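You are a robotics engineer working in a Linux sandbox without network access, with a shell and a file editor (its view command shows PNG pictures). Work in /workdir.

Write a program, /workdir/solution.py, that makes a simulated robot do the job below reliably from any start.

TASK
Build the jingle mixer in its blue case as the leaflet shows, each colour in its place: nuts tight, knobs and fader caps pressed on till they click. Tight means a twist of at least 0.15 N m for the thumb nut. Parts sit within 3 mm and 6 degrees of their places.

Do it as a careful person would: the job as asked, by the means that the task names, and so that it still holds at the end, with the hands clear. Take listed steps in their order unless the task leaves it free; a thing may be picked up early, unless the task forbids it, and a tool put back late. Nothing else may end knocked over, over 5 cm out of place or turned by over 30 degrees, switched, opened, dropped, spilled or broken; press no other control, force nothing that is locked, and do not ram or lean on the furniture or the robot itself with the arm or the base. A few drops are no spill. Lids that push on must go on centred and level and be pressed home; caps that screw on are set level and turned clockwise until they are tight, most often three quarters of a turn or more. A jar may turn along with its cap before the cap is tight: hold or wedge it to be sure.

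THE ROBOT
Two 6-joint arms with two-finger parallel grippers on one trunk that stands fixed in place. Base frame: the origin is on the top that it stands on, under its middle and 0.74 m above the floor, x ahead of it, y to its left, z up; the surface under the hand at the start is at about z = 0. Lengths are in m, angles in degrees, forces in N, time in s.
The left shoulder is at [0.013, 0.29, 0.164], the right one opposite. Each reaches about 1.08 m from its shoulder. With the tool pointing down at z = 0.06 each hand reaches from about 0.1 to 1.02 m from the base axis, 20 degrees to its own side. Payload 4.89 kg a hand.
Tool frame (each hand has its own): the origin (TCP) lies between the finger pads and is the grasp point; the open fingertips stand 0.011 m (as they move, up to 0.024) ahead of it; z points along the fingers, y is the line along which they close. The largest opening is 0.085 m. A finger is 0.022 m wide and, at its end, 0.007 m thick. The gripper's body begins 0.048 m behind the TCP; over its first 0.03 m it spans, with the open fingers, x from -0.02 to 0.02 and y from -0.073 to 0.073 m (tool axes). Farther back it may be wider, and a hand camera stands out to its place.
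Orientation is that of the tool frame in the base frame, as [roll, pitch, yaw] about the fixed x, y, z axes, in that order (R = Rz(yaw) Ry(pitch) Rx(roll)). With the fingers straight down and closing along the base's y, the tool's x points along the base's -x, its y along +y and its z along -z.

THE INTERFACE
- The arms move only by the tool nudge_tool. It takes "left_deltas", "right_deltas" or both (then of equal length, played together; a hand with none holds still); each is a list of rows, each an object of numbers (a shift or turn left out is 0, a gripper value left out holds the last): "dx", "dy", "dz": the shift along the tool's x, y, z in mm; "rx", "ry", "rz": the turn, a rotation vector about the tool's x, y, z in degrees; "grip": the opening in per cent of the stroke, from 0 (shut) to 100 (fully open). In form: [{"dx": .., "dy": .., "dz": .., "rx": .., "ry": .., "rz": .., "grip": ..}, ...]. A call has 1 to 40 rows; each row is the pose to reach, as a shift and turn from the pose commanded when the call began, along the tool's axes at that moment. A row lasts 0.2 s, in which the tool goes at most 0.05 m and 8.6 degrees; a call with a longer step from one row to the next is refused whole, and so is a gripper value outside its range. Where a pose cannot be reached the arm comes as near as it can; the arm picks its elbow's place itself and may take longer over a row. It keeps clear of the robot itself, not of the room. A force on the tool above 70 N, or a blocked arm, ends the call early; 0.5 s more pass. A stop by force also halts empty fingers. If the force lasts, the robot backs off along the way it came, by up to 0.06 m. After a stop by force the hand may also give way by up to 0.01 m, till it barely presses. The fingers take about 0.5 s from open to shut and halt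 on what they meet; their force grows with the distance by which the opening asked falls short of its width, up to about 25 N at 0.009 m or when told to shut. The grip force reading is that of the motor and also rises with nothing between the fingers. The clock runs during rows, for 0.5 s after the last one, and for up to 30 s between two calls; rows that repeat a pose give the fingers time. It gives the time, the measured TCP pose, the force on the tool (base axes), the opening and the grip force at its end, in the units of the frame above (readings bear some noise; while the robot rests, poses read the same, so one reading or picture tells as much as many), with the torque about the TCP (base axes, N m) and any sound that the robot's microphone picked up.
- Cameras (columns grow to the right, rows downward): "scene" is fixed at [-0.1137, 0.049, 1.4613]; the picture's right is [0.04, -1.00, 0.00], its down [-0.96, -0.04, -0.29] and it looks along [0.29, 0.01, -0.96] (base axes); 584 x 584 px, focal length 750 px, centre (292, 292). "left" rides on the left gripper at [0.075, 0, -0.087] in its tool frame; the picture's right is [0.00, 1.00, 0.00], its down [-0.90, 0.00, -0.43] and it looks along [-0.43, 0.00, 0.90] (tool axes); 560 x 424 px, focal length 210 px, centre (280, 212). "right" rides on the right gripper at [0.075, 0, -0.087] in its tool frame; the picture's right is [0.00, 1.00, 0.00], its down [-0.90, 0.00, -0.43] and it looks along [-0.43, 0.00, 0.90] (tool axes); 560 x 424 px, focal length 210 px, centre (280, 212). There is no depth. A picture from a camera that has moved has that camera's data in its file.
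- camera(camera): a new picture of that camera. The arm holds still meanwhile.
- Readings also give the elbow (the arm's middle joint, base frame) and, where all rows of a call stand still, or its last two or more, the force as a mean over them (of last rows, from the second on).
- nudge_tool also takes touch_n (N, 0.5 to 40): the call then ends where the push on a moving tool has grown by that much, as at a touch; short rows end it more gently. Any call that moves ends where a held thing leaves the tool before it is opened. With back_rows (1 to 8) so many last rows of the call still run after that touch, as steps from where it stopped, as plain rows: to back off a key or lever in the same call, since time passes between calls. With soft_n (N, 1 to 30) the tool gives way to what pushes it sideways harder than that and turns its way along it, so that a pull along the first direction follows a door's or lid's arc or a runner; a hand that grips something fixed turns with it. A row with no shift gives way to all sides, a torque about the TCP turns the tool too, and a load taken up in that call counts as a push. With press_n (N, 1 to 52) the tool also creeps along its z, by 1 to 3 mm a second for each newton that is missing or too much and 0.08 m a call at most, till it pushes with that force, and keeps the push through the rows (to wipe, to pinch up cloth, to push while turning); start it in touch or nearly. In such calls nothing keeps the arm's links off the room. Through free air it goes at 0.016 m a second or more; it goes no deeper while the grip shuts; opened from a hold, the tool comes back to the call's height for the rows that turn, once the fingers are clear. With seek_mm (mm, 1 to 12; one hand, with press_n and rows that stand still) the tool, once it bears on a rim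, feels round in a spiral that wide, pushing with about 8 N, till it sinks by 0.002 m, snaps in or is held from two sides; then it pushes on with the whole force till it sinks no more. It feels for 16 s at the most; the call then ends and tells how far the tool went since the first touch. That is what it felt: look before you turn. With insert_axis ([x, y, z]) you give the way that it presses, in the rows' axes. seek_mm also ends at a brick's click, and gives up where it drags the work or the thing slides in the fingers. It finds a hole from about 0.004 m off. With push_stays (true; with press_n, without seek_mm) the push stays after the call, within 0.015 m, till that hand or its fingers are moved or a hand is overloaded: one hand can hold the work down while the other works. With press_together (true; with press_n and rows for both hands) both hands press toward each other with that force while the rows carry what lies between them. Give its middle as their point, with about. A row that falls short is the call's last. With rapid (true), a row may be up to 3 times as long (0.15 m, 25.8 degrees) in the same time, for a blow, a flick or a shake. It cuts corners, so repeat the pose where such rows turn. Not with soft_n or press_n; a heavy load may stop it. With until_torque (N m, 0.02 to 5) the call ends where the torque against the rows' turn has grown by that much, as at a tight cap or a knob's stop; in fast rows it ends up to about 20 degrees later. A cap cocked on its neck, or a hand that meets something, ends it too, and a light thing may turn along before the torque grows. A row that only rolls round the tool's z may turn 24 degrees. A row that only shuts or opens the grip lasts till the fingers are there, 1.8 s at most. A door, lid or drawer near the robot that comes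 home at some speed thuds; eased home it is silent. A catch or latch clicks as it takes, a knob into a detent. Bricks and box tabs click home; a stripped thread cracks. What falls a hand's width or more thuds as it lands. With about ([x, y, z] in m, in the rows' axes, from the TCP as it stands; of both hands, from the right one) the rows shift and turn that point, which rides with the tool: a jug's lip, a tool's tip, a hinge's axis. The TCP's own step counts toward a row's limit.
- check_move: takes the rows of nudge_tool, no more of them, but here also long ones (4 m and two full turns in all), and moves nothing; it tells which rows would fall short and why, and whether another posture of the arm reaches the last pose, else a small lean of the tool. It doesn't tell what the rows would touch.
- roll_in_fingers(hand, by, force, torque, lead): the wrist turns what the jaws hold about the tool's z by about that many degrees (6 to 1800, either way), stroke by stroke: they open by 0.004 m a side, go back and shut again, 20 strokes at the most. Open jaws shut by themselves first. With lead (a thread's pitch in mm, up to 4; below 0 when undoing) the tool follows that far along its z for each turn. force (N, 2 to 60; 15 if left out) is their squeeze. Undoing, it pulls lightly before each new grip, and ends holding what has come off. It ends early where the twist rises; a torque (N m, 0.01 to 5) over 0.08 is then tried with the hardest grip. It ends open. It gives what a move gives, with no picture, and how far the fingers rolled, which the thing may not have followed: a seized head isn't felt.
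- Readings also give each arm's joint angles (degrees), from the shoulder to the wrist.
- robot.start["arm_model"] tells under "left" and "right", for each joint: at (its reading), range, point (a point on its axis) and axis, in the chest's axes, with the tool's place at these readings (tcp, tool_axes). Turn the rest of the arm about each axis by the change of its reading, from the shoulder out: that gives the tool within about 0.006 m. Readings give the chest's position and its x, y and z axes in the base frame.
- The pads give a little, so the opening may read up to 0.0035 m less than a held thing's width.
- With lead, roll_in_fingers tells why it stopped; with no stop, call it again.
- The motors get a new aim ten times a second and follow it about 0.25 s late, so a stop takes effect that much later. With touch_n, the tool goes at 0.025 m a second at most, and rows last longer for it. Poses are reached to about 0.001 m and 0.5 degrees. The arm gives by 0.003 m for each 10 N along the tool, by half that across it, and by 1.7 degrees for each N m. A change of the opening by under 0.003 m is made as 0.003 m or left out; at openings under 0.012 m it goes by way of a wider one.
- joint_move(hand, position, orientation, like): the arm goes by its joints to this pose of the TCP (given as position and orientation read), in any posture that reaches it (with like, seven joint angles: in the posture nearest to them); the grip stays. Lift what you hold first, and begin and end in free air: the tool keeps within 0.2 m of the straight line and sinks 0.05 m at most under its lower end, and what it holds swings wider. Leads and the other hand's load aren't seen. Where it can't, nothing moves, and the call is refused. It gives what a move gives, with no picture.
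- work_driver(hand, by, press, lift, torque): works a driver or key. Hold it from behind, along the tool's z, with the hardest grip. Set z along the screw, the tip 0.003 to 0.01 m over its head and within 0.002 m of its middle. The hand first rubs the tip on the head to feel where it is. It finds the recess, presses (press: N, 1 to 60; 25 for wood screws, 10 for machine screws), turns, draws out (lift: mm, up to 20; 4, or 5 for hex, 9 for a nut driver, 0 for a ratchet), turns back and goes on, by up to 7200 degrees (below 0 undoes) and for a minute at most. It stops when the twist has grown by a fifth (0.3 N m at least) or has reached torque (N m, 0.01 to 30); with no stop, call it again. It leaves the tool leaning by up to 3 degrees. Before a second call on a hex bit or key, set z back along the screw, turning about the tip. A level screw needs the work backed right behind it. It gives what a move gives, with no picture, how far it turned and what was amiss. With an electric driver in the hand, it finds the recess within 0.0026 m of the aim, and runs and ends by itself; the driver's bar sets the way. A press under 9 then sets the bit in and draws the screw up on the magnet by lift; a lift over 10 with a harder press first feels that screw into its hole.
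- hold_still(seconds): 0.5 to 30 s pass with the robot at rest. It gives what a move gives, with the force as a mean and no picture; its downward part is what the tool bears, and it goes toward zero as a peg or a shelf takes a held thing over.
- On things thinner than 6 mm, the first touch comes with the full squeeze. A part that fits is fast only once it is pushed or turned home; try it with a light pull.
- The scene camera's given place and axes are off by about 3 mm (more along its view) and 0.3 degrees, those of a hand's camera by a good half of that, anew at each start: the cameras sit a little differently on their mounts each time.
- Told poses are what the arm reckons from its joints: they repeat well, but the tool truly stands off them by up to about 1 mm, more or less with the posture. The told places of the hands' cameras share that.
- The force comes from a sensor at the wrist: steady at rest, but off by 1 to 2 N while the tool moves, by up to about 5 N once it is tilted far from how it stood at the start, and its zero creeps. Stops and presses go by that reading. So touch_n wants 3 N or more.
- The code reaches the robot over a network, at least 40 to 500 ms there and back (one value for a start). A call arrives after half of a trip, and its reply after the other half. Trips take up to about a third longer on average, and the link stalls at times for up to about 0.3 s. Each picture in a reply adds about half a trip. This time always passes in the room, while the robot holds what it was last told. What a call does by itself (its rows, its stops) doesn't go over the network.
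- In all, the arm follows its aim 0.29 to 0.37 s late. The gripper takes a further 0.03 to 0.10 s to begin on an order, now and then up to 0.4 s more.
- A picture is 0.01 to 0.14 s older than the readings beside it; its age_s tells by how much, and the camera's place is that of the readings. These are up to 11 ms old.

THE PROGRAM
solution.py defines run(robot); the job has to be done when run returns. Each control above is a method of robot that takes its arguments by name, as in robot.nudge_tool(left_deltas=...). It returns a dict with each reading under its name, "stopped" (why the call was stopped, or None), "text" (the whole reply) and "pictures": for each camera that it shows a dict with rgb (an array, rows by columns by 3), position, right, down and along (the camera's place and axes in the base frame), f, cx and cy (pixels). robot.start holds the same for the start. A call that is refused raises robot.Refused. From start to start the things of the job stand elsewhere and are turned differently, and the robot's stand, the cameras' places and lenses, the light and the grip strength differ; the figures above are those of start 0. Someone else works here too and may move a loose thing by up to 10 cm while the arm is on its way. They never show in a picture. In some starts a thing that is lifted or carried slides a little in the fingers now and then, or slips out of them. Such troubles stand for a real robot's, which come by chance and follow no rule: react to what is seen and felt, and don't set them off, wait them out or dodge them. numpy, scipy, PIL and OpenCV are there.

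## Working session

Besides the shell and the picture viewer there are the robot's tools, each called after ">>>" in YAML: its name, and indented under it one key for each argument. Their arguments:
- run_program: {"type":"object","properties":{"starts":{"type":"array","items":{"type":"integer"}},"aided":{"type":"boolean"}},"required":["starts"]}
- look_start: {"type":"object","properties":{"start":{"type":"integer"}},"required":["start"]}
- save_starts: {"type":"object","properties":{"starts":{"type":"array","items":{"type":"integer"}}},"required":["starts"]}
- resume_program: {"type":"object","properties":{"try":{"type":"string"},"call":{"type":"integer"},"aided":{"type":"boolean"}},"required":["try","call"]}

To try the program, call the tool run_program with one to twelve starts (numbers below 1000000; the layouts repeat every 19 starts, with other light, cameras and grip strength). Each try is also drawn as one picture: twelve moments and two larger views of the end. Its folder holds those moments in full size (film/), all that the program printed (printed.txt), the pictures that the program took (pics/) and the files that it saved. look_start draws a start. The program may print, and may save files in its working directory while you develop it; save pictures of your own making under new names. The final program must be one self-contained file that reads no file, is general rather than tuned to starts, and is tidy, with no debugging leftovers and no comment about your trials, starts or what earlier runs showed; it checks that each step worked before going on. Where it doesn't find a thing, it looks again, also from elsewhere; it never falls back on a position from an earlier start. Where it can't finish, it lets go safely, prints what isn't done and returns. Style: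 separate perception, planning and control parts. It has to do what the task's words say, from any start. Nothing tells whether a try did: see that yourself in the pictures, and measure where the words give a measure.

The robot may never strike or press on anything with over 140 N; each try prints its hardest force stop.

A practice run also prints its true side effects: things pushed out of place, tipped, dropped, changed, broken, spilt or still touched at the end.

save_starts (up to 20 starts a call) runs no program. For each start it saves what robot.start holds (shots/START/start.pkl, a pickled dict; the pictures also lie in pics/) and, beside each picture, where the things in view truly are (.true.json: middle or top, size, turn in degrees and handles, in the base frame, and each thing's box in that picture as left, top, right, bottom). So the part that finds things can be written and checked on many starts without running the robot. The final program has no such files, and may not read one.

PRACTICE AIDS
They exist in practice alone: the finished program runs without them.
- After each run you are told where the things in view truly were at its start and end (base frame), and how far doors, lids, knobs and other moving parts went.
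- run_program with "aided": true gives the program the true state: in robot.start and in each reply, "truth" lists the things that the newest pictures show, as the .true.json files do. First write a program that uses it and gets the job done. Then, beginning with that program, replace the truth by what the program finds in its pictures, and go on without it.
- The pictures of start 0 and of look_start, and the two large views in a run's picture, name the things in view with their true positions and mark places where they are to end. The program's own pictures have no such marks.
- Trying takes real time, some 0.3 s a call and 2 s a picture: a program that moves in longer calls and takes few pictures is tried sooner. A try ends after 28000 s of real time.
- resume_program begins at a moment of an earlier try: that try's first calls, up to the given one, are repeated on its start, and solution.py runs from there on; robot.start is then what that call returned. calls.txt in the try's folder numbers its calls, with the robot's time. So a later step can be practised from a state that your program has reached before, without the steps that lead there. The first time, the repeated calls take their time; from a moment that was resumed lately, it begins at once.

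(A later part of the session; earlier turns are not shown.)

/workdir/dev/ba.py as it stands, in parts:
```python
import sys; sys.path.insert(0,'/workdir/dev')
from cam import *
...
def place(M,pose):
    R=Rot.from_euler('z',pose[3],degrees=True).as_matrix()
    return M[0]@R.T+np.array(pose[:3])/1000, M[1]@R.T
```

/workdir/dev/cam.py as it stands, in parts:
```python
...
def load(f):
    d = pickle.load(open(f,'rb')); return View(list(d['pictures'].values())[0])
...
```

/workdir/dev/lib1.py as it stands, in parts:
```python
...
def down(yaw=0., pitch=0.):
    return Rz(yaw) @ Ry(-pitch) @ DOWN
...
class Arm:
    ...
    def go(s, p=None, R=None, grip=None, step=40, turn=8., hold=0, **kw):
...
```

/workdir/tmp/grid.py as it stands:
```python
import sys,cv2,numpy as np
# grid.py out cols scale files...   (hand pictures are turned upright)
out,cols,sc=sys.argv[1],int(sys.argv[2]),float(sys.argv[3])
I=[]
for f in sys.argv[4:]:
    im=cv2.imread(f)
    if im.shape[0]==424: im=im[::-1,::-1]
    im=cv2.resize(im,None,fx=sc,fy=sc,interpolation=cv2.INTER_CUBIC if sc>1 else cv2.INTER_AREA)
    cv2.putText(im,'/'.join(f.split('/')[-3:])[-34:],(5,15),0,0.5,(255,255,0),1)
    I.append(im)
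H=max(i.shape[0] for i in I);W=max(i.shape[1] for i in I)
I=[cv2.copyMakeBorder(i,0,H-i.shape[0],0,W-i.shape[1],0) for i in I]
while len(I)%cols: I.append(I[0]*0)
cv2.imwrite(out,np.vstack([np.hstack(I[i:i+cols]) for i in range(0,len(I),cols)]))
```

```bash
cd /workdir; python3 -c "
import pickle
for n in ['g0','g15']:
    d=pickle.load(open(f'runs/004_start0/{n}.pkl','rb')); print(d['read']['left_finger_force'], d['read']['left_gripper_width'])
d=pickle.load(open(f'runs/007_start0/p_up0.pkl','rb')); print(d['read']['left_finger_force'], d['read']['left_gripper_width'])
"; for i in $(seq 1 19); do tail -n 1 survey/$i/printed.txt; done | tr '\n' ' '; cat runs/007_start0/printed.txt | grep -E "front panel|touch" | cut -c1-200; cat tmp/ba2.py
```

```text
17.9 19.1 17.8 24.2 26.2 17.2 19.9 32.1 36.8 33.3 26.9 18.7 24.1 28.4 21.5 17.5 35.6 26.0 18.6 l [428.9 520.4  44.5] {'touch_n': 5} -> [429.2 520.3  44.7] [-179.7, -0.1, 42.6] F [0.0, 0.0, 0.2] T [-0.01, 0.01, 0.01] w 0.0281 0.0 t 56.4 []
    front panel [0.521, 0.445, 0.077] 133.0 5 [0.05, 0.103]
    front panel [0.521, 0.445, 0.075] 133.0 6 [0.047, 0.104]
    front panel [0.521, 0.444, 0.029] 133.0 0 [0.016, 0.041]
l [455.4 544.8  43.5] {'touch_n': 5} -> [455.3 544.7  43.6] [180.0, -0.3, 42.6] F [0.0, 0.0, 0.5] T [-0.01, -0.01, 0.04] w 0.0284 0.1 t 82.3 []
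    front panel [0.521, 0.445, 0.078] 133.0 5 [0.053, 0.102]
    front panel [0.52, 0.444, 0.077] 133.0 5 [0.052, 0.103]
    front panel [0.521, 0.444, 0.029] 132.0 0 [0.016, 0.041]
l [428.9 520.4  42. ] {'touch_n': 5} -> [429.2 520.3  42.4] [179.9, -0.1, 42.6] F [-0.2, 0.2, 0.3] T [-0.05, -0.01, 0.01] w 0.0284 0.0 t 107.9 ["stopped in row 10 (left hand): the force on the tool ch
    front panel [0.521, 0.444, 0.079] 133.0 4 [0.058, 0.101]
    front panel [0.52, 0.444, 0.078] 133.0 4 [0.055, 0.101]
    front panel [0.521, 0.444, 0.029] 132.0 0 [0.016, 0.041]
import sys; sys.path.insert(0,'dev')
from ba import *
np.set_printoptions(suppress=True,linewidth=160)
he=np.array([0.35,0.3,0.85,-0.01,-0.1,0.05])
def lum(v): return v.rgb.astype(float)@[.3,.59,.11]
def fit(V,feat,model,x,name,thr=8,rngs=(4,2,1.5),sel=None):
    F=[feat(v) for v in V]; x=np.array(x,float)
    for rng in rngs:
        P,N=model(x)
        obs=[search(v,f,P,N,rng,thr) for v,f in zip(V,F)]
        if sel: obs=[(o[0],o[1],o[2]&sel(v,P,N)) for v,o in zip(V,obs)]
        def res(x):
            P,N=model(x)
            return np.concatenate([((v.proj(P)-o[0])*o[1]).sum(1)[o[2]] for v,o in zip(V,obs)])
        r=least_squares(res,x,loss='cauchy',f_scale=.4);x=r.x
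    print(name,np.round(x,2),round(np.median(abs(r.fun)),2),len(r.fun)); return x
far=lambda v,P,N:((P-v.c)*N).sum(1)>0
V=[corr(load(f'runs/004_start0/b{i}.pkl'),he) for i in (0,1,2,4,5,6,7,8,9,11)]
green=lambda v: v.rgb[...,1]*1.-v.rgb[...,0]
B=fit(V,green,lambda x:place(cat([rect(0,0,x[4],x[5],0,40)]+[circ(a*117,b*67,x[6],0,sign=-1) for a in(-1,1) for b in(-1,1)]),x),[264.3,424.7,18,-90,259,159,3.5],'board')
red=lambda v: v.rgb[...,0]*1.
fit(V,red,lambda x:place(cat([rect(u,x[0],x[1],x[2],x[3],8) for u in(-80,-42,-4)]),B),[-38,12,52,8],'fader body')
fit(V,red,lambda x:place(cat([rect(u,v,x[0],x[0],x[1],8) for u in(-80,-42,-4) for v in (10,50)]),B),[16,8],'pot')
fit(V,lambda v:-green(v),lambda x:place(cat([circ(u,v,x[0],x[1]) for u in(-80,-42,-4) for v in (10,50)]),B),[3,28],'shaft',sel=far,rngs=(2,2,1))
fit(V,lambda v:-lum(v),lambda x:place(cat([rect(u,x[0],x[1],x[2],x[3],3,margin=1) for u in(-80,-42,-4)]),B),[-52,4,6,25],'lever',sel=far,rngs=(3,2,2,1))
fit(V,lambda v:-v.rgb[...,1]*1.,lambda x:place(rect(*x,8),B),[55,50,46,20,16],'meter',sel=far)
fit(V,lambda v:-v.rgb[...,1]*1.,lambda x:place(cat([rect(u,v,x[0],x[0],x[1],8,sign=-1) for u in(40,82) for v in (-4,-46)]),B),[34,4],'frames in',sel=far)
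V=[corr(load(f'runs/004_start0/p{i}.pkl'),he) for i in range(8)]
Pn=[521.36,443.75,18.7,132.67]
fit(V,lambda v:-lum(v),lambda x:place(cat([rect(s*x[0],0,x[1],x[2],x[3],8,margin=2.5) for s in(-1,1)]),Pn),[121,9,50,22],'handle',sel=far)
V=[corr(load(f'runs/004_start0/c{i}.pkl'),he) for i in range(8)]+[corr(load(f'runs/003_start0/{n}.pkl'),he) for n in ('board','board1','case')]
blue=lambda v: v.rgb[...,2]*1.-v.rgb[...,0]
def sel(v,P,N): return far(v,P,N)==(P[:,2]>0.015)
for nm,ft in (('blue',blue),('red',lambda v:-red(v))):
    C=fit(V,ft,lambda x:place(cat([rect(0,0,x[4],x[5],x[6],40),rect(0,0,x[4],x[5],0,40)]),x),[270,110,0,-90,270,170,32],'case '+nm,sel=sel,rngs=(8,4,2,1.5))
ims=[]
for z in (18,46):
  row=[]
  for v in V[:6]:
    a=np.radians(C[3]);ex=np.array([np.cos(a),np.sin(a),0]);ey=np.array([-np.sin(a),np.cos(a),0])
    o=np.array([C[0],C[1],z])/1000+ex*.117-ey*.067
    im=v.ortho(o,ex,ey,280,280,.00015);cv2.circle(im,(140,140),20,(255,0,0));cv2.circle(im,(140,140),47,(255,0,0));row.append(im)
  ims.append(np.hstack(row))
cv2.imwrite('tmp/a.png',np.vstack(ims)[...,::-1])Traceback (most recent call last):
  File "<string>", line 4, in <module>
    d=pickle.load(open(f'runs/004_start0/{n}.pkl','rb')); print(d['read']['left_finger_force'], d['read']['left_gripper_width'])
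                                                                ~^^^^^^^^
KeyError: 'read'
```

```bash
cd /workdir; python3 tmp/grid.py tmp/a.png 3 1 survey/{1,2,5,7,8,10,12,14,16}/R2.png; python3 tmp/grid.py tmp/b.png 2 1.4 runs/006_start0/pad{0,1,2,3}.png
```

```text
(no output)
```

View /workdir/tmp/a.png

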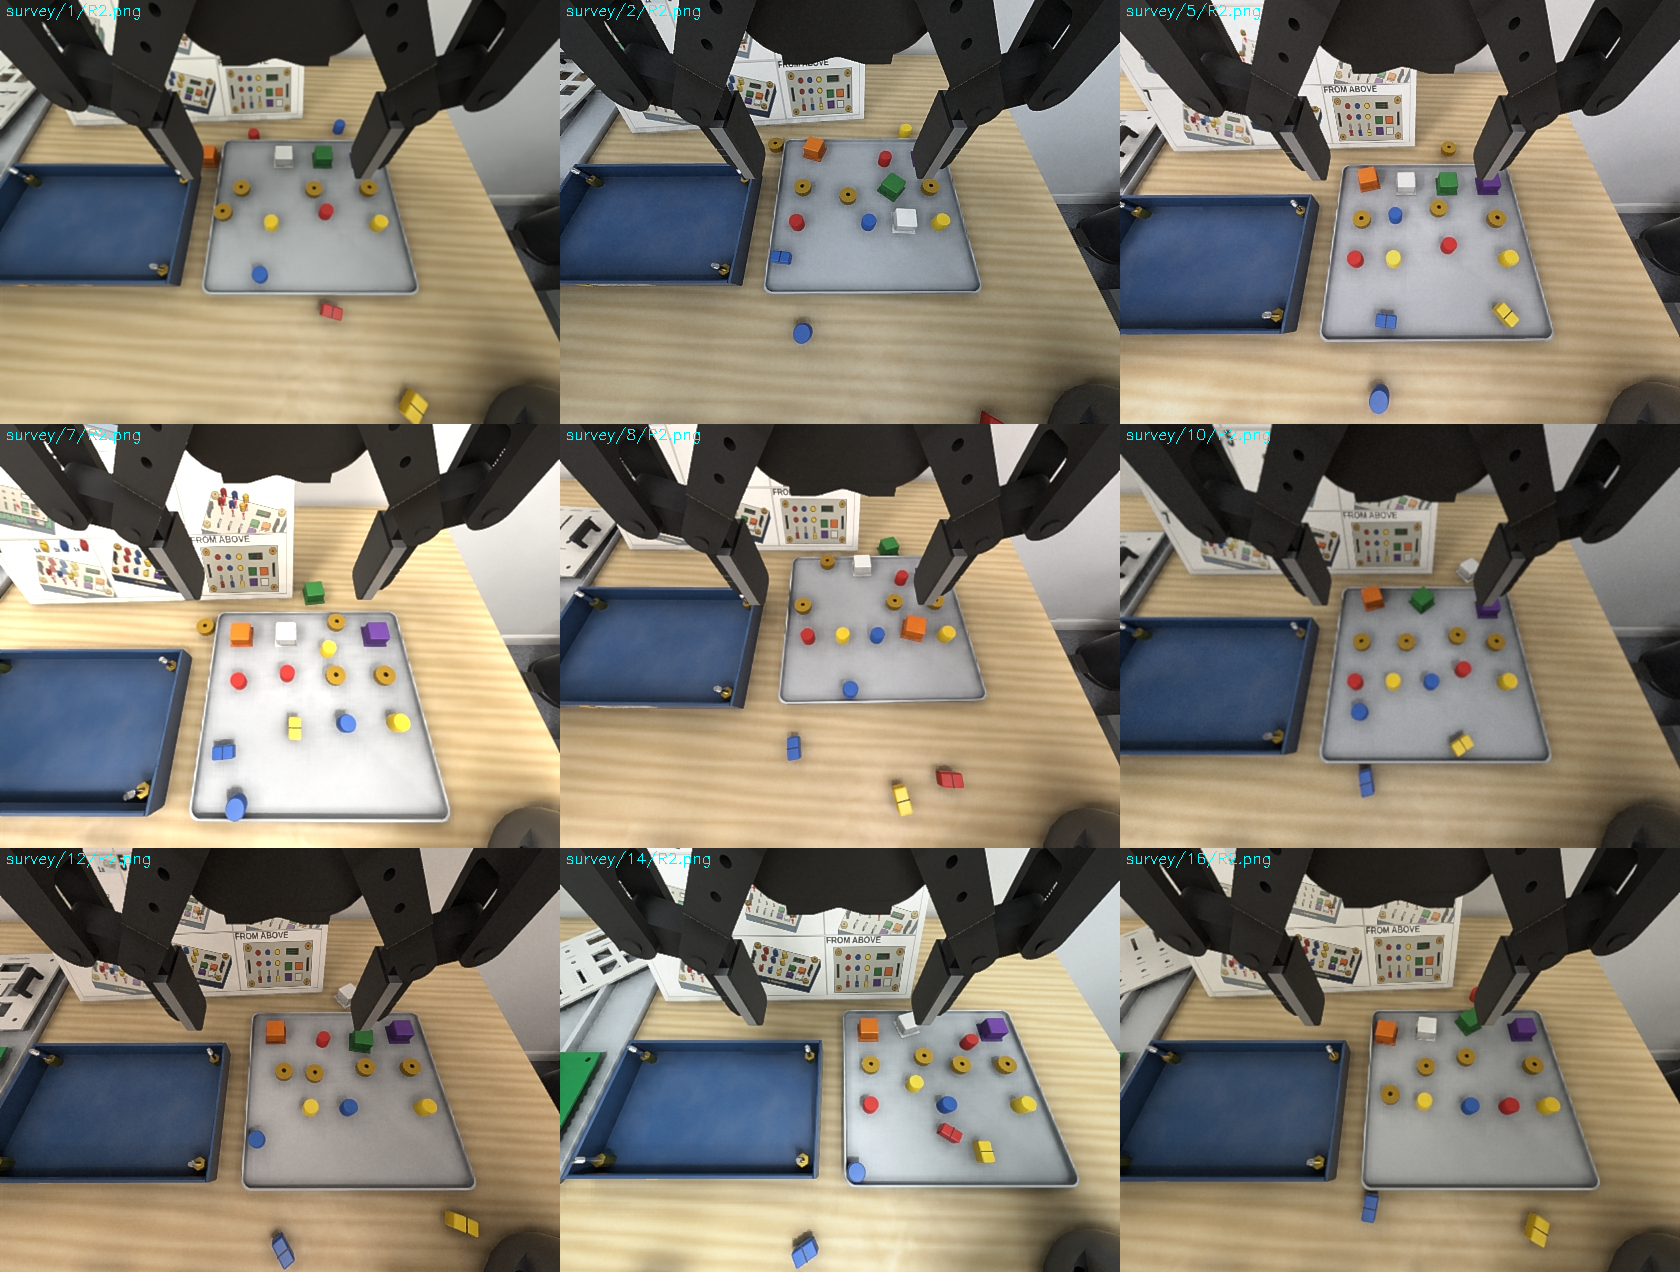

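View /workdir/tmp/b.png

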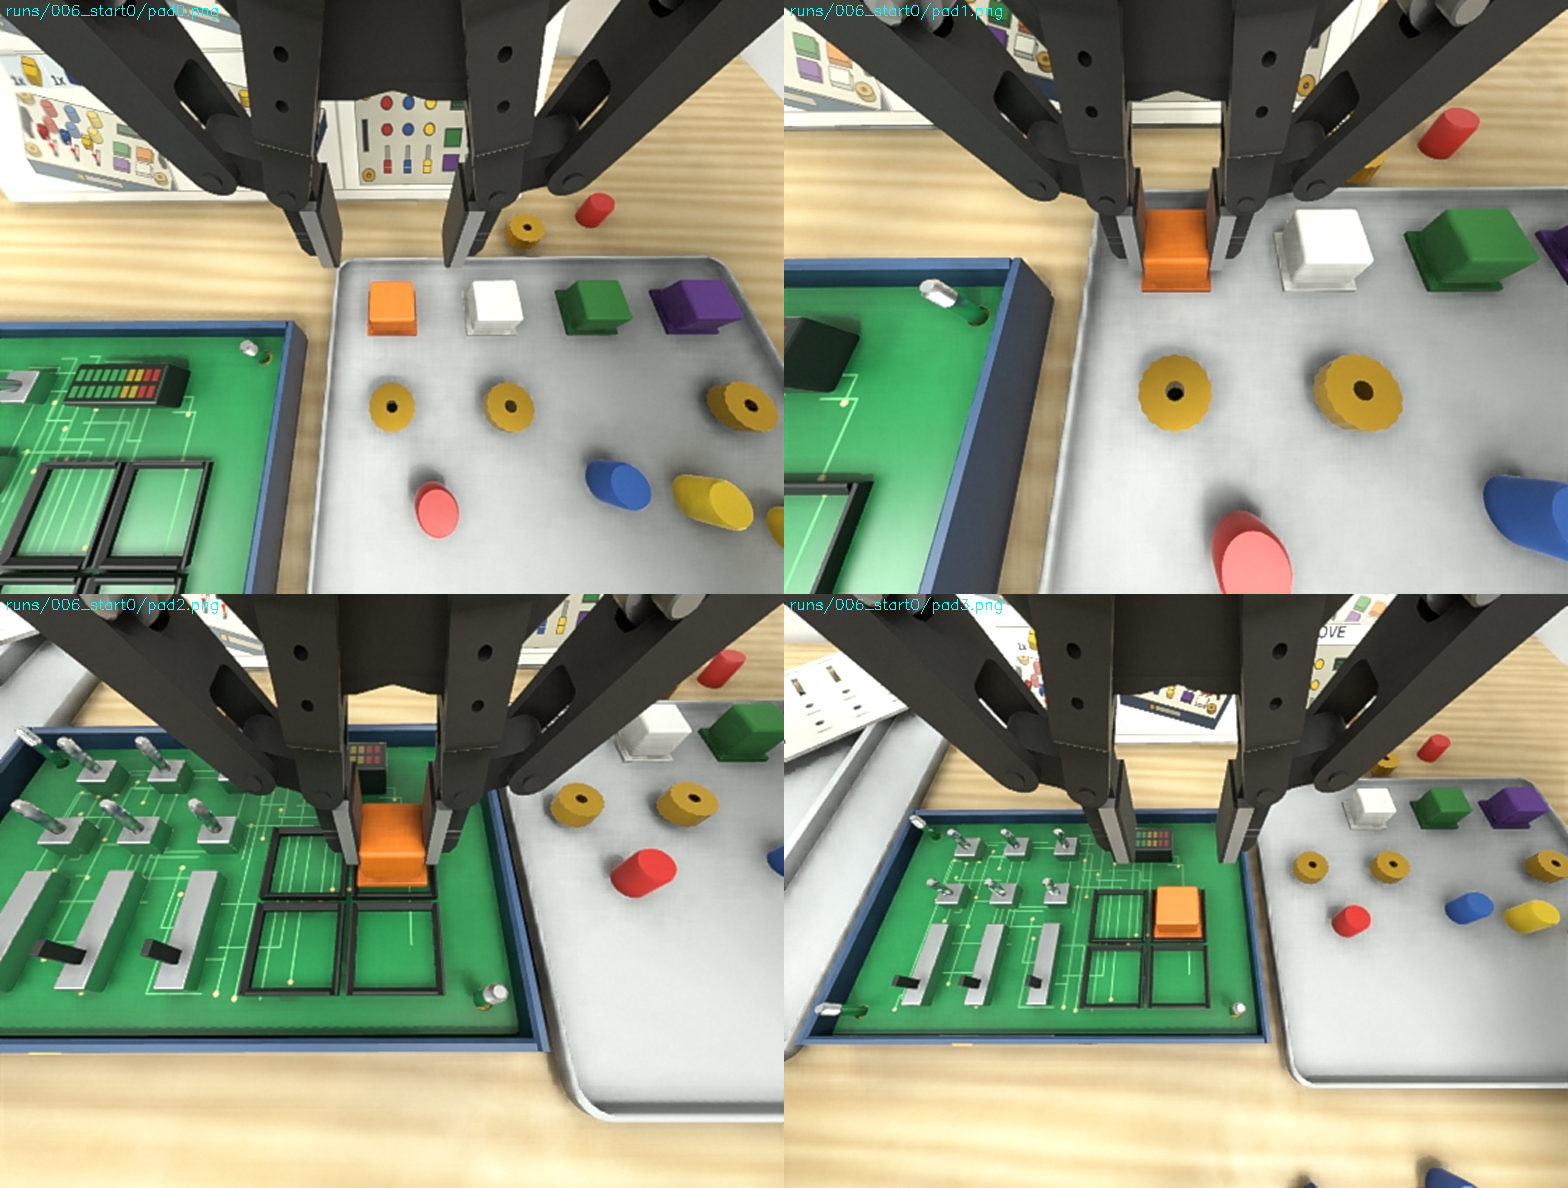

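```bash
cd /workdir; cat > dev/p1_common.py <<'EOF'
"""Builds the jingle mixer in its blue case, as the leaflet beside it shows.

The file has five parts: measures, perception, planning, control and the job itself.
Lengths are in mm and angles in degrees. The case, the board and the panel share one set of
axes: u along the long side, v away from the FRONT wall, z up.
"""
import itertools
import math
from dataclasses import dataclass, field

import cv2
import numpy as np
from scipy import fft
from scipy.ndimage import map_coordinates
from scipy.optimize import least_squares, linear_sum_assignment
from scipy.spatial.transform import Rotation

# ======================================================================================
# Measures and geometry
# ======================================================================================

UP = np.array([0.0, 0.0, 1.0])

CASE_SIZE, RIM_Z = (270.0, 170.0), 33.0
BOARD_SIZE, BOARD_Z = (259.0, 159.0), 22.0
PANEL_SIZE, PANEL_Z = (270.0, 170.0), 36.0
RACK_Z = 18.5
STUDS, STUD_Z = [(-117.0, -67.0), (117.0, 67.0), (-117.0, 67.0), (117.0, -67.0)], 46.0
COLUMNS = (-80.0, -42.0, -4.0)
SHAFTS, SHAFT_Z = [(u, v) for v in (50.0, 10.0) for u in COLUMNS], 50.5
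LEVERS, LEVER_Z = [(u, -52.0) for u in COLUMNS], 47.0
SLOT_V = -38.0
FRAMES = [(40.0, -4.0), (82.0, -4.0), (40.0, -46.0), (82.0, -46.0)]
METER = (55.0, 50.0)
HANDLE_U, HANDLE_SIZE = 119.0, (9.0, 50.0, 22.0)


def rotation(vector):
    return Rotation.from_rotvec(np.asarray(vector, float), degrees=True).as_matrix()


def rotation_vector(matrix):
    return Rotation.from_matrix(matrix).as_rotvec(degrees=True)


def turn_z(angle):
    c, s = math.cos(math.radians(angle)), math.sin(math.radians(angle))
    return np.array([[c, -s, 0.0], [s, c, 0.0], [0.0, 0.0, 1.0]])


def wrap(angle, period=360.0):
    return (angle + period / 2) % period - period / 2


def norm(vector):
    return np.linalg.norm(vector, axis=-1)


def unit(vector):
    return vector / np.maximum(norm(vector), 1e-9)[..., None]


class Pose:
    """A frame: its origin p and its axes R (as columns)."""

    def __init__(self, p, R=None):
        self.p = np.array(p, float)
        self.R = np.eye(3) if R is None else np.array(R, float)

    @staticmethod
    def flat(x, y, z, yaw=0.0):
        return Pose((x, y, z), turn_z(yaw))

    def __matmul__(self, other):
        return Pose(self.p + self.R @ other.p, self.R @ other.R)

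    def __call__(self, points):
        return np.asarray(points, float) @ self.R.T + self.p

    def inverse(self):
        return Pose(-self.R.T @ self.p, self.R.T)

    def shifted(self, shift):
        return Pose(self.p + shift, self.R)

    def raised(self, height):
        return self.shifted(height * UP)

    def at_height(self, z):
        return self.raised(z - self.p[2])

    def nudged(self, step):
        """Shifted by step[:3] and turned about its origin by step[3:], both in the outer axes."""
        return Pose(self.p + step[:3], rotation(step[3:]) @ self.R)

    def levelled(self):
        return Pose.flat(*self.p, self.yaw)

    def distance(self, other):
        return norm(self.p - other.p)

    def angle(self, other):
        return norm(rotation_vector(self.R.T @ other.R))

    @property
    def yaw(self):
        return math.degrees(math.atan2(self.R[1, 0], self.R[0, 0]))

    @property
    def tilt(self):
        return math.degrees(math.acos(np.clip(self.R[2, 2], -1, 1)))


EOF
cat > dev/p2a_views.py <<'EOF'
# ======================================================================================
# Perception: pictures and edge fitting
# ======================================================================================

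# The lower edge of the gripper in its own camera's picture (one half, as columns from the side
# and rows from the bottom), at three openings.
GRIPPER_OUTLINES = {
    0.0: [(72, 0), (190, 130), (215, 144), (245, 146), (255, 152), (262, 183), (269, 193),
          (280, 193), (280, 165), (280, 115), (280, 72), (280, 72)],
    42.0: [(23, 0), (135, 130), (160, 141), (190, 143), (205, 150), (222, 182), (231, 191),
           (244, 191), (247, 165), (238, 115), (230, 72), (280, 72)],
    85.0: [(-12, 0), (70, 108), (95, 117), (125, 122), (150, 135), (172, 168), (188, 181),
           (204, 181), (208, 155), (186, 95), (190, 72), (280, 72)],
}
LUMA = np.array([0.3, 0.59, 0.11])
FLAT, LEVEL, FREE = (0, 1, 5), (0, 1, 2, 5), (0, 1, 2, 3, 4, 5)


def gripper_mask(shape, opening):
    """The pixels that the gripper covers, with a margin."""
    openings = sorted(GRIPPER_OUTLINES)
    outlines = np.array([GRIPPER_OUTLINES[o] for o in openings], float)
    outline = np.apply_along_axis(lambda values: np.interp(opening, openings, values), 0, outlines)
    mask = np.zeros(shape, np.uint8)
    cv2.fillPoly(mask, [np.vstack([outline, [(280, 0)]]).round().astype(np.int32)], 1)
    mask = cv2.dilate(mask | mask[:, ::-1], cv2.getStructuringElement(cv2.MORPH_ELLIPSE, (9, 9)))
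    return mask[::-1] > 0


class View:
    """A picture from a hand's camera. mount is the correction of that camera's told place."""

    def __init__(self, picture, opening, mount):
        self.rgb = np.asarray(picture["rgb"], np.float32)
        axes = np.array([picture["right"], picture["down"], picture["along"]], float).T
        self.told = Pose(1000 * np.array(picture["position"]), Rotation.from_matrix(axes).as_matrix())
        self.focal = picture["f"]
        self.middle = np.array([picture["cx"], picture["cy"]]) - 0.5
        self.free = ~gripper_mask(self.rgb.shape[:2], opening)
        self.free[:3] = self.free[-3:] = self.free[:, :3] = self.free[:, -3:] = False
        self.pose = self.told
        self.remount(mount)

    def remount(self, mount):
        self.pose = self.told @ Pose(mount[:3], rotation(mount[3:]))

    def project(self, points):
        local = (np.asarray(points, float) - self.pose.p) @ self.pose.R
        return self.middle + self.focal * local[..., :2] / np.maximum(local[..., 2:], 1.0)

    def rays(self, pixels):
        flat = (np.asarray(pixels, float) - self.middle) / self.focal
        return np.concatenate([flat, np.ones_like(flat[..., :1])], -1) @ self.pose.R.T

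    def at_height(self, pixels, z):
        rays = self.rays(pixels)
        return self.pose.p + rays * (z - self.pose.p[2]) / np.minimum(rays[..., 2:], -1e-3)

    def shows(self, pixels):
        rows, columns = self.free.shape
        index = np.round(pixels).astype(int)
        return self.free[index[..., 1].clip(0, rows - 1), index[..., 0].clip(0, columns - 1)]

    def colours(self, pixels):
        pixels = np.asarray(pixels, float)
        where = [pixels[..., 1], pixels[..., 0]]
        return np.stack([map_coordinates(self.rgb[..., k], where, order=1, mode="nearest")
                         for k in range(3)], -1)

    def resample(self, points):
        """The picture at a grid of points in space, and which of them it shows."""
        pixels = self.project(points).astype(np.float32)
        return cv2.remap(self.rgb, pixels, None, cv2.INTER_LINEAR), self.shows(pixels)


def plane_grid(pose, half_x, half_y, pitch):
    """Points in the xy plane of a frame: x grows with the column and y with the row."""
    x, y = np.meshgrid(np.arange(-half_x, half_x, pitch), np.arange(-half_y, half_y, pitch))
    return pose(np.stack([x, y, 0 * x], -1))


class Edges:
    """Samples of a thing's edges. Along `across`, the colour channel `channel` falls.

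    `side` is 1 for an edge that is clean only when seen over the surface behind it, -1 for one that
    is clean only from the front, and 0 for any."""

    def __init__(self, points, along, across, channel, side=0):
        self.points, self.along, self.across = (np.array(a, float) for a in (points, along, across))
        self.channel = np.broadcast_to(np.array(channel, float), self.points.shape)
        self.side = np.broadcast_to(side, len(self.points))

    @staticmethod
    def join(groups):
        names = ("points", "along", "across", "channel", "side")
        return Edges(*(np.concatenate([getattr(group, name) for group in groups]) for name in names))

    @staticmethod
    def rectangle(centre, size, z, channel, side=0, pitch=4.0):
        points, across = [], []
        for axis, sign in itertools.product((0, 1), (-1, 1)):
            reach = size[1 - axis] / 2 - 2
            for offset in np.linspace(-reach, reach, max(2, round(size[1 - axis] / pitch))):
                point = np.array([*centre, z], float)
                point[axis] += sign * size[axis] / 2
                point[1 - axis] += offset
                points.append(point)
                across.append(sign * np.eye(3)[axis])
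        return Edges(points, np.cross(UP, across), across, channel, side)

    @staticmethod
    def circle(centre, radius, z, channel, side=0, count=12):
        angles = np.arange(count) * 2 * np.pi / count
        across = np.stack([np.cos(angles), np.sin(angles), 0 * angles], 1)
        return Edges(np.array([*centre, z]) + radius * across, np.cross(UP, across), across, channel, side)


@dataclass
class Matches:
    """Edge samples that were found in one view: where, and across which direction."""
    view: View
    points: np.ndarray
    pixels: np.ndarray
    normals: np.ndarray
    expected: int

    def errors(self, pose):
        return ((self.view.project(pose(self.points)) - self.pixels) * self.normals).sum(1)


def steepest(steps, offsets):
    """For each row of steps: the offset of its peak, the peak, and whether it is a true peak."""
    k = steps.argmax(1).clip(1, steps.shape[1] - 2)
    before, peak, after = (steps[np.arange(len(k)), k + i] for i in (-1, 0, 1))
    fraction = 0.5 * (before - after) / np.minimum(before - 2 * peak + after, -1e-9)
    where = offsets[k] + (offsets[1] - offsets[0]) * fraction.clip(-1, 1)
    return where, peak, (peak >= before) & (peak >= after)


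def match_edges(view, edges, pose, reach, least_step=7.0):
    """Looks for each edge sample within `reach` pixels of where the pose puts it."""
    points, along, across = pose(edges.points), edges.along @ pose.R.T, edges.across @ pose.R.T
    pixels = view.project(points)
    tangents = unit(view.project(points + 0.1 * along) - pixels)
    normals = tangents[:, ::-1] * (1, -1)
    normals *= np.sign(((view.project(points + 0.1 * across) - pixels) * normals).sum(1))[:, None]
    usable = view.shows(pixels) & (edges.side * ((points - view.pose.p) * across).sum(1) >= 0)
    pixels, normals = pixels[usable], normals[usable]
    offsets = np.arange(-reach - 1.5, reach + 1.6, 0.5)
    colours = view.colours(pixels[:, None] + offsets[:, None] * normals[:, None])
    profile = (colours * edges.channel[usable, None]).sum(2)
    where, step, is_peak = steepest(profile[:, :-4] - profile[:, 4:], offsets[2:-2])
    pixels = pixels + where[:, None] * normals
    found = is_peak & (step > least_step) & view.shows(pixels)
    return Matches(view, edges.points[usable][found], pixels[found], normals[found], usable.sum())


@dataclass
class Fit:
    """A fitted pose, the share of the edges in view that bear it out, and their number."""
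    pose: Pose
    share: float
    count: int


def solve_pose(matches, pose, freedom, scale):
    def moved(values):
        step = np.zeros(6)
        step[list(freedom)] = values
        return pose.nudged(step)

    def errors(values):
        trial = moved(values)
        return np.concatenate([m.errors(trial) for m in matches] + [0.02 * values])

    return moved(least_squares(errors, np.zeros(len(freedom)), loss="cauchy", f_scale=scale, max_nfev=12).x)


def fit_edges(views, edges, pose, freedom, reaches=(6, 4, 2.5, 1.5)):
    matches = []
    for reach in reaches:
        matches = [match_edges(view, edges, pose, reach) for view in views]
        pose = solve_pose(matches, pose, freedom, reach / 4)
    count = int(sum((abs(m.errors(pose)) < 0.7).sum() for m in matches))
    return Fit(pose, count / max(sum(m.expected for m in matches), 1), count)


def search_edges(view, edges, z, yaws, wanted, pitch=2.5, half=400.0):
    """The best few level poses at height z for an edge model, anywhere in the view."""
    centre = view.at_height(view.middle - (0, 60), z)
    grid = plane_grid(Pose(centre), half, half, pitch)
    image, shown = view.resample(grid)
    channel = edges.channel[0]
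    plain = cv2.GaussianBlur(image @ channel.astype(np.float32), (0, 0), 0.8)
    slope = cv2.Sobel(plain, -1, 1, 0, scale=-0.125) + 1j * cv2.Sobel(plain, -1, 0, 1, scale=-0.125)
    slope *= cv2.erode(shown.astype(np.uint8), np.ones((5, 5))) / (abs(slope) + 4)
    frequency = fft.fftfreq(len(slope)) ** 2
    spectrum = fft.fft2(slope) * np.exp(-2 * (np.pi * 1.2) ** 2 * (frequency + frequency[:, None]))
    level = abs(edges.points[:, 2] - edges.points[0, 2]) < 4
    signs = np.sign(edges.channel[level] @ channel)
    peaks = []
    for yaw in yaws:
        cells = np.round(edges.points[level] @ turn_z(yaw).T / pitch).astype(int)
        across = edges.across[level] @ turn_z(yaw).T
        template = np.zeros(slope.shape, np.complex64)
        np.add.at(template, (cells[:, 1], cells[:, 0]), signs * (across[:, 0] + 1j * across[:, 1]))
        score = fft.ifft2(spectrum * np.conj(fft.fft2(template))).real
        row, column = np.unravel_index(score.argmax(), score.shape)
        peaks.append((score[row, column], Pose.flat(*grid[row, column, :2], z - edges.points[0, 2], yaw)))
    poses = []
    for _, pose in sorted(peaks, key=lambda peak: -peak[0]):
        if len(poses) < wanted and all(pose.distance(p) > 15 or pose.angle(p) > 10 for p in poses):
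            poses.append(pose)
    return poses


def calibrate_mount(views, edges, pose, mount):
    """The camera's true place on its hand, from views of one level thing from several sides."""
    spread = np.array([1.5, 1.5, 2.5, 0.2, 0.2, 0.2])
    for reach in (4, 2, 1.5):
        matches = [match_edges(view, edges, pose, reach) for view in views]

        def errors(values):
            for view in views:
                view.remount(values[:6])
            trial = pose.nudged(values[6:])
            return np.concatenate([m.errors(trial) for m in matches] + [0.3 * values[:6] / spread])

        values = least_squares(errors, np.r_[mount, np.zeros(6)], loss="soft_l1", f_scale=0.3).x
        errors(values)
        mount, pose = values[:6], pose.nudged(values[6:])
    return mount


# ======================================================================================
# Perception: the case, the board and the panel
# ======================================================================================

def case_edges():
    """The origin lies on the table, under the case's middle."""
    blue = (-1, 0, 1)
    return Edges.join([Edges.rectangle((0, 0), CASE_SIZE, RIM_Z, blue, side=1),
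                       Edges.rectangle((0, 0), CASE_SIZE, 0, blue, side=-1, pitch=12)])


def board_edges():
    """The origin lies in the middle of the board's upper face."""
    green = np.array([-1.0, 1.0, 0.0])
    return Edges.join(
        [Edges.rectangle((0, 0), BOARD_SIZE, 0, green, pitch=6)]
        + [Edges.circle(stud, 3.5, 0, -green) for stud in STUDS]
        + [Edges.rectangle(frame, (33.4, 33.4), 3.5, green, side=-1) for frame in FRAMES]
        + [Edges.rectangle(frame, (33.4, 33.4), 0, green, side=1) for frame in FRAMES]
        + [Edges.rectangle((u, SLOT_V), (12, 52), 9, (1, 0, 0), side=1) for u in COLUMNS])


def panel_edges():
    """The origin lies in the middle of the plate's upper face."""
    pale = np.array([0.0, 0.3, 0.7])
    return Edges.join(
        [Edges.rectangle((0, 0), PANEL_SIZE, 0, pale, pitch=6)]
        + [Edges.circle(stud, 3.5, 0, -pale, count=8) for stud in STUDS]
        + [Edges.circle(shaft, 4.2, 0, -pale, count=8) for shaft in SHAFTS]
        + [Edges.rectangle((u, SLOT_V), (6.4, 43.4), 0, -pale) for u in COLUMNS]
        + [Edges.rectangle(frame, (29.5, 29.5), 0, -pale) for frame in FRAMES]
        + [Edges.rectangle(METER, (48.5, 22.5), 0, -pale)]
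        + [Edges.rectangle((u, 0), HANDLE_SIZE[:2], HANDLE_SIZE[2], -pale, side=1) for u in (-HANDLE_U, HANDLE_U)])


@dataclass
class Large:
    """A large thing: its edges, the height at which to search for it and how it may lie."""
    name: str
    edges: Edges
    search_z: float
    yaws: range
    freedom: tuple
    least_share: float

    def track(self, views, pose, freedom=None):
        """Its pose near a known one, or None."""
        fit = fit_edges(views, self.edges, pose, freedom or self.freedom)
        return fit if self.trusts(fit) else None

    def find(self, view, z=None):
        """Its pose anywhere in the view, or None."""
        guesses = search_edges(view, self.edges, z or self.search_z, self.yaws, wanted=4)
        fits = [fit_edges([view], self.edges, guess, self.freedom, (7, 5, 4, 2.5, 1.5)) for guess in guesses]
        return max(filter(self.trusts, fits), key=lambda fit: fit.count, default=None)

    def trusts(self, fit):
        return fit.share > self.least_share and fit.count > 90 and fit.pose.tilt < 25


CASE = Large("case", case_edges(), RIM_Z, range(-180, 0, 2), FLAT, 0.6)
BOARD = Large("circuit board", board_edges(), RACK_Z, range(-180, 180, 3), FREE, 0.55)
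PANEL = Large("front panel", panel_edges(), RACK_Z, range(-180, 180, 3), FREE, 0.5)


EOF
cat > dev/dv.py <<'EOF'
import sys, glob, pickle, time
src=''.join(open(f).read() for f in sorted(glob.glob('/workdir/dev/p[0-9]*.py')))
open('/workdir/tmp/_all.py','w').write(src)
sys.path.insert(0,'/workdir/tmp')
from _all import *
np.set_printoptions(suppress=True, linewidth=200, precision=2)
def load(f, mount=np.zeros(6)):
    d=pickle.load(open(f,'rb')); h=list(d['pictures'])[0]
    v=View(d['pictures'][h], 1000*d['read'][h+'_gripper_width'] if 'read' in d else 85., d.get('mount',mount))
    v.truth=d.get('truth',[]); v.read=d.get('read'); v.hand=h; return v
def ps(p): return f'{p.p.round(1)} yaw {p.yaw:.1f} tilt {p.tilt:.1f}'
def tr(v,name): return [t for t in v.truth if name in t['name']]
EOF
cat > tmp/t1.py <<'EOF'
import sys; sys.path.insert(0,'/workdir/dev')
from dv import *
for s in range(1,20):
    out=[]
    for T,n,nm in ((CASE,'L1','case'),(BOARD,'L3','board'),(PANEL,'L2','panel')):
        v=load(f'survey/{s}/{n}.pkl'); t0=time.time(); f=T.find(v)
        t=tr(v,nm)
        if f is None: out.append(f'{nm} NONE'); continue
        e=f'{(f.pose.p[:2]-1000*np.array(t[0]["centre"][:2])).round(0)} {wrap(f.pose.yaw-t[0]["yaw"]):.0f} t{t[0]["tilt"]}' if t else f'{f.pose.p[:2].round()} {f.pose.yaw:.1f}'
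        out.append(f'{nm} {e} z{f.pose.p[2]:.0f} t{f.pose.tilt:.1f} {f.share:.2f} {f.count}')
    print(s,' | '.join(out), round(time.time()-t0,1))
EOF
python3 tmp/t1.py
```

```text
1 case NONE | board [-4. -2.] -0 t0 z20 t0.7 0.99 357 | panel [-5. -2.] -0 t2 z21 t1.8 0.97 470 0.4
2 case [319. 111.] -90.2 z0 t0.0 0.79 174 | board [-1. -0.] -0 t0 z19 t0.2 0.99 367 | panel [-1. -0.] -0 t0 z20 t0.2 0.97 470 0.4
3 case NONE | board [-1. -2.] 0 t0 z21 t0.4 1.00 370 | panel [-1. -1.] 0 t0 z21 t0.4 0.97 466 0.4
4 case [273.  59.] -90.2 z0 t0.0 1.00 219 | board [ 2. -1.] -0 t0 z17 t0.6 0.99 373 | panel [ 3. -1.] -1 t0 z19 t0.2 0.98 472 0.4
5 case [270. 109.] -90.0 z0 t0.0 0.99 218 | board [-0. -1.] 0 t0 z16 t0.8 0.97 363 | panel [-0. -1.] 0 t0 z18 t0.2 0.86 417 0.4
6 case [218.  60.] -89.7 z0 t0.0 0.73 107 | board [-2. -2.] 1 t0 z21 t0.6 0.99 251 | panel [-2. -2.] 1 t0 z23 t0.5 0.95 398 0.3
7 case [215. 111.] -90.2 z0 t0.0 0.97 142 | board [-5.  0.] 0 t0 z18 t0.3 0.95 278 | panel [-6.  0.] -1 t2 z19 t2.3 0.97 427 0.4
8 case [318. 112.] -90.4 z0 t0.0 1.00 220 | board [-1.  2.] -0 t0 z17 t0.4 0.99 369 | panel [-2.  2.] 0 t0 z18 t0.1 0.99 476 0.4
9 case NONE | board [0. 3.] 0 t0 z21 t0.7 0.94 354 | panel [-1.  4.] 0 t6 z21 t6.0 0.90 433 0.4
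10 case [272. 112.] -89.9 z0 t0.0 0.76 168 | board [3. 1.] 0 t0 z19 t0.5 0.99 358 | panel [3. 2.] 0 t0 z20 t0.4 0.98 472 0.3
11 case [320.  59.] -90.0 z0 t0.0 0.80 177 | board [-0. -1.] -0 t0 z19 t0.6 0.98 355 | panel [-0. -1.] -0 t0 z21 t0.4 0.92 441 0.3
12 case [273.  59.] -90.0 z0 t0.0 1.00 219 | board [ 3. -1.] -0 t0 z16 t0.2 0.99 382 | panel [ 3. -1.] -0 t0 z18 t0.4 0.95 458 0.4
13 case [321. 109.] -89.9 z0 t0.0 1.00 220 | board [ 0. -1.] 0 t0 z16 t0.5 0.99 367 | panel [ 1. -0.] 0 t0 z17 t0.4 0.99 474 0.4
14 case [270.   8.] -90.3 z0 t0.0 1.00 220 | board [-0. -2.] -0 t0 z16 t0.3 0.98 354 | panel [-0. -2.] -0 t0 z18 t0.4 0.95 459 0.4
15 case [ 2. -3.] 0 t0 z0 t0.0 0.97 146 | board [ 2. -2.] 0 t0 z18 t0.6 0.94 340 | panel [ 2. -2.] -0 t0 z19 t0.5 0.88 428 0.4
16 case [271.  60.] -90.1 z0 t0.0 0.99 217 | board [ 1. -0.] -0 t0 z16 t0.7 0.98 368 | panel [1. 0.] 0 t0 z17 t0.2 0.96 463 0.4
17 case NONE | board [ 2. -1.] 0 t0 z12 t0.5 1.00 370 | panel [-0. -1.] -0 t7 z14 t7.2 0.94 453 0.4
18 case [272.  60.] -89.8 z0 t0.0 1.00 220 | board [ 2. -1.] -0 t0 z18 t0.6 0.99 372 | panel [1. 1.] -0 t7 z17 t7.1 0.97 467 0.4
19 case [272. 110.] -89.9 z0 t0.0 0.81 178 | board [ 2. -0.] 0 t0 z18 t0.6 0.99 357 | panel [ 3. -0.] -0 t0 z20 t0.4 0.95 458 0.3
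```

```bash
cd /workdir; cat dev/lib1.py > solution.py; cat >> solution.py <<'EOF'
def run(robot):
    Arm.show = lambda s,t: None
    a = Arm(robot, 'left'); b = Arm(robot, 'right')
    a.go([*a.p[:2], 345]); a.go([400,500,345]); b.go([*b.p[:2], 345]); b.go([300,-150,345]); b.go([250,-150,120], down(40))
    def row(p,R):
        d = b.R.T @ (np.array(p) - b.p); rv = Rot.from_matrix(b.R.T @ R).as_rotvec(degrees=True)
        return dict(zip(('dx','dy','dz','rx','ry','rz'), map(float, [*d, *rv])), grip=45)
    res={}
    t0=time.time()
    for bearing in (0,45,90,115):
      for r in (130,150,170,190,210,230,260,300):
        x=60+r*math.cos(math.radians(bearing)); y=-420+r*math.sin(math.radians(bearing))
        xo=60+320*math.cos(math.radians(bearing)); yo=-420+320*math.sin(math.radians(bearing))
        hd=bearing-math.degrees(math.asin(min(1,133/r)))
        s=''
        for rel in range(-165,166,30):
            yaw=hd+rel
            rows=[row((xo,yo,120),down((40+yaw)/2)),row((x,y,120),down(yaw)),row((x,y,30),down(yaw))]
            t=robot.check_move(right_deltas=rows)['text']
            res[bearing,r,rel]=t
            s+='o' if 'every row' in t else '.'
        print(bearing,r,round(x),round(y),round(hd),s)
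    pickle.dump(res,open('res.pkl','wb'))
    print(time.time()-t0)
EOF
```

```text
(no output)
```

>>> run_program:
  starts: [19]
  aided: true

```text
start 19: the program ran to its end; ended at 86 s after 391 calls; force stops 0; side effects: none; picture: runs/011_start19/film.png
truly, at the start (base frame, m): circuit board middle [0.265, 0.425, 0.032], turned -90.0 degrees; front panel middle [0.522, 0.444, 0.029], turned 133.0 degrees; green jingle pad middle [0.371, -0.208, 0.015], turned -90.0 degrees; orange jingle pad middle [0.371, -0.08, 0.015], turned -90.0 degrees; purple jingle pad middle [0.371, -0.272, 0.015], turned -90.0 degrees; white jingle pad middle [0.371, -0.144, 0.015], turned -90.0 degrees; thumb nut middle [0.311, -0.08, 0.011], turned -90.0 degrees; thumb nut middle [0.311, -0.144, 0.011], turned -90.0 degrees; thumb nut middle [0.434, -0.179, 0.007], turned -92.0 degrees; thumb nut middle [0.311, -0.272, 0.011], turned -90.0 degrees; red knob middle [0.265, -0.101, 0.014], turned -126.0 degrees; red knob middle [0.454, -0.237, 0.01], turned -6.0 degrees; blue knob middle [0.275, -0.192, 0.014], turned 16.0 degrees; yellow knob middle [0.268, -0.235, 0.014], turned -116.0 degrees; yellow knob middle [0.254, -0.276, 0.014], turned -90.0 degrees; blue fader cap middle [0.103, -0.042, 0.008], turned 42.0 degrees
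truly, at the end (base frame, m): circuit board middle [0.265, 0.425, 0.032], turned -90.0 degrees; front panel middle [0.522, 0.444, 0.029], turned 133.0 degrees; green jingle pad middle [0.371, -0.208, 0.015], turned -90.0 degrees; orange jingle pad middle [0.371, -0.08, 0.015], turned -90.0 degrees; purple jingle pad middle [0.371, -0.272, 0.015], turned -90.0 degrees; white jingle pad middle [0.371, -0.144, 0.015], turned -90.0 degrees; thumb nut middle [0.311, -0.08, 0.011], turned -90.0 degrees; thumb nut middle [0.311, -0.144, 0.011], turned -90.0 degrees; thumb nut middle [0.434, -0.179, 0.007], turned -92.0 degrees; thumb nut middle [0.311, -0.272, 0.011], turned -90.0 degrees; red knob middle [0.265, -0.101, 0.014], turned -126.0 degrees; red knob middle [0.454, -0.237, 0.01], turned -6.0 degrees; blue knob middle [0.275, -0.192, 0.014], turned 16.0 degrees; blue knob middle [0.111, -0.119, 0.01], turned 51.0 degrees; yellow knob middle [0.268, -0.235, 0.014], turned -116.0 degrees; yellow knob middle [0.254, -0.276, 0.014], turned -90.0 degrees
0 130 190 -420 -90 ............
0 150 210 -420 -62 ............
0 170 230 -420 -51 ............
0 190 250 -420 -44 ............
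0 210 270 -420 -39 ............
0 230 290 -420 -35 ............
0 260 320 -420 -31 ..oooooooooo
0 300 360 -420 -26 ..oooooooooo
45 130 152 -328 -45 ............
45 150 166 -314 -17 ............
45 170 180 -300 -6 ............
45 190 194 -286 1 ............
45 210 208 -272 6 ............
45 230 223 -257 10 ............
45 260 244 -236 14 .ooooooooooo
45 300 272 -208 19 .ooooooooooo
90 130 60 -290 0 ............
90 150 60 -270 28 ............
90 170 60 -250 39 ............
90 190 60 -230 46 ............
90 210 60 -210 51 ............
90 230 60 -190 55 ............
90 260 60 -160 59 ooooooooooo.
90 300 60 -120 64 ooooooooooo.
115 130 5 -302 25 ............
115 150 -3 -284 53 ............
115 170 -12 -266 64 ............
115 190 -20 -248 71 ............
115 210 -29 -230 76 ............
115 230 -37 -212 80 ............
115 260 -50 -184 84 ooooooooooo.
115 300 -67 -148 89 oooooooooo..
103.65293192863464
```

```bash
cd /workdir; python3 -c "
import pickle,re,collections
d=pickle.load(open('runs/011_start19/res.pkl','rb'))
for k in [(90,230,15),(90,230,-75),(90,210,15),(90,190,15),(90,170,15),(90,150,15),(90,150,-75),(45,170,15),(90,260,165)]: print(k,d[k],'\n')
"
```

```text
(90, 230, 15) right hand would fall short: row 3 (row 3: the arm would meet the robot's body; short by 0.02 m and 0.0 degrees; no clear posture reaches the last pose from here; it does with the tool turned by [-5.0, -14.0, 0.0] degrees about the base axes) 

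(90, 230, -75) right hand would fall short: row 3 (row 3: the arm would meet the robot's body; short by 0.02 m and 0.0 degrees; no clear posture reaches the last pose from here; it does with the tool turned by [-14.0, 5.0, 0.0] degrees about the base axes) 

(90, 210, 15) right hand would fall short: row 2, 3 (row 2: the arm would meet the robot's body; short by 0.003 m and 0.0 degrees; no clear posture reaches the last pose from here; it does with the tool turned by [-14.0, -5.0, 0.0] degrees about the base axes) 

(90, 190, 15) right hand would fall short: row 2, 3 (row 2: the arm would meet the robot's body; short by 0.023 m and 2.0 degrees; no clear posture reaches the last pose from here; it does with the tool turned by [-14.0, -4.0, 0.0] degrees about the base axes) 

(90, 170, 15) right hand would fall short: row 2, 3 (row 2: the arm would meet the robot's body; short by 0.044 m and 2.0 degrees; no clear posture reaches the last pose from here; it does with the tool turned by [-18.0, -24.0, 0.0] degrees about the base axes) 

(90, 150, 15) right hand would fall short: row 2, 3 (row 2: the arm would meet the robot's body; short by 0.064 m and 0.0 degrees; no clear posture reaches the last pose from here; it does with the tool turned by [-22.0, -20.0, 0.0] degrees about the base axes) 

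(90, 150, -75) right hand would fall short: row 2, 3 (row 2: the arm would meet the robot's body; short by 0.064 m and 17.0 degrees; no clear posture reaches the last pose from here; it does with the tool turned by [-1.0, -30.0, 0.0] degrees about the base axes) 

(45, 170, 15) right hand would fall short: row 2, 3 (row 2: the arm would meet the robot's body; short by 0.044 m and 5.0 degrees; no clear posture reaches the last pose from here; it does with the tool turned by [-30.0, -4.0, 0.0] degrees about the base axes) 

(90, 260, 165) right hand would fall short: row 2, 3 (row 2: joint 6 at its end (1 is at the shoulder); short by 0.004 m and 19.0 degrees; another posture of the arm reaches the last pose) 
```

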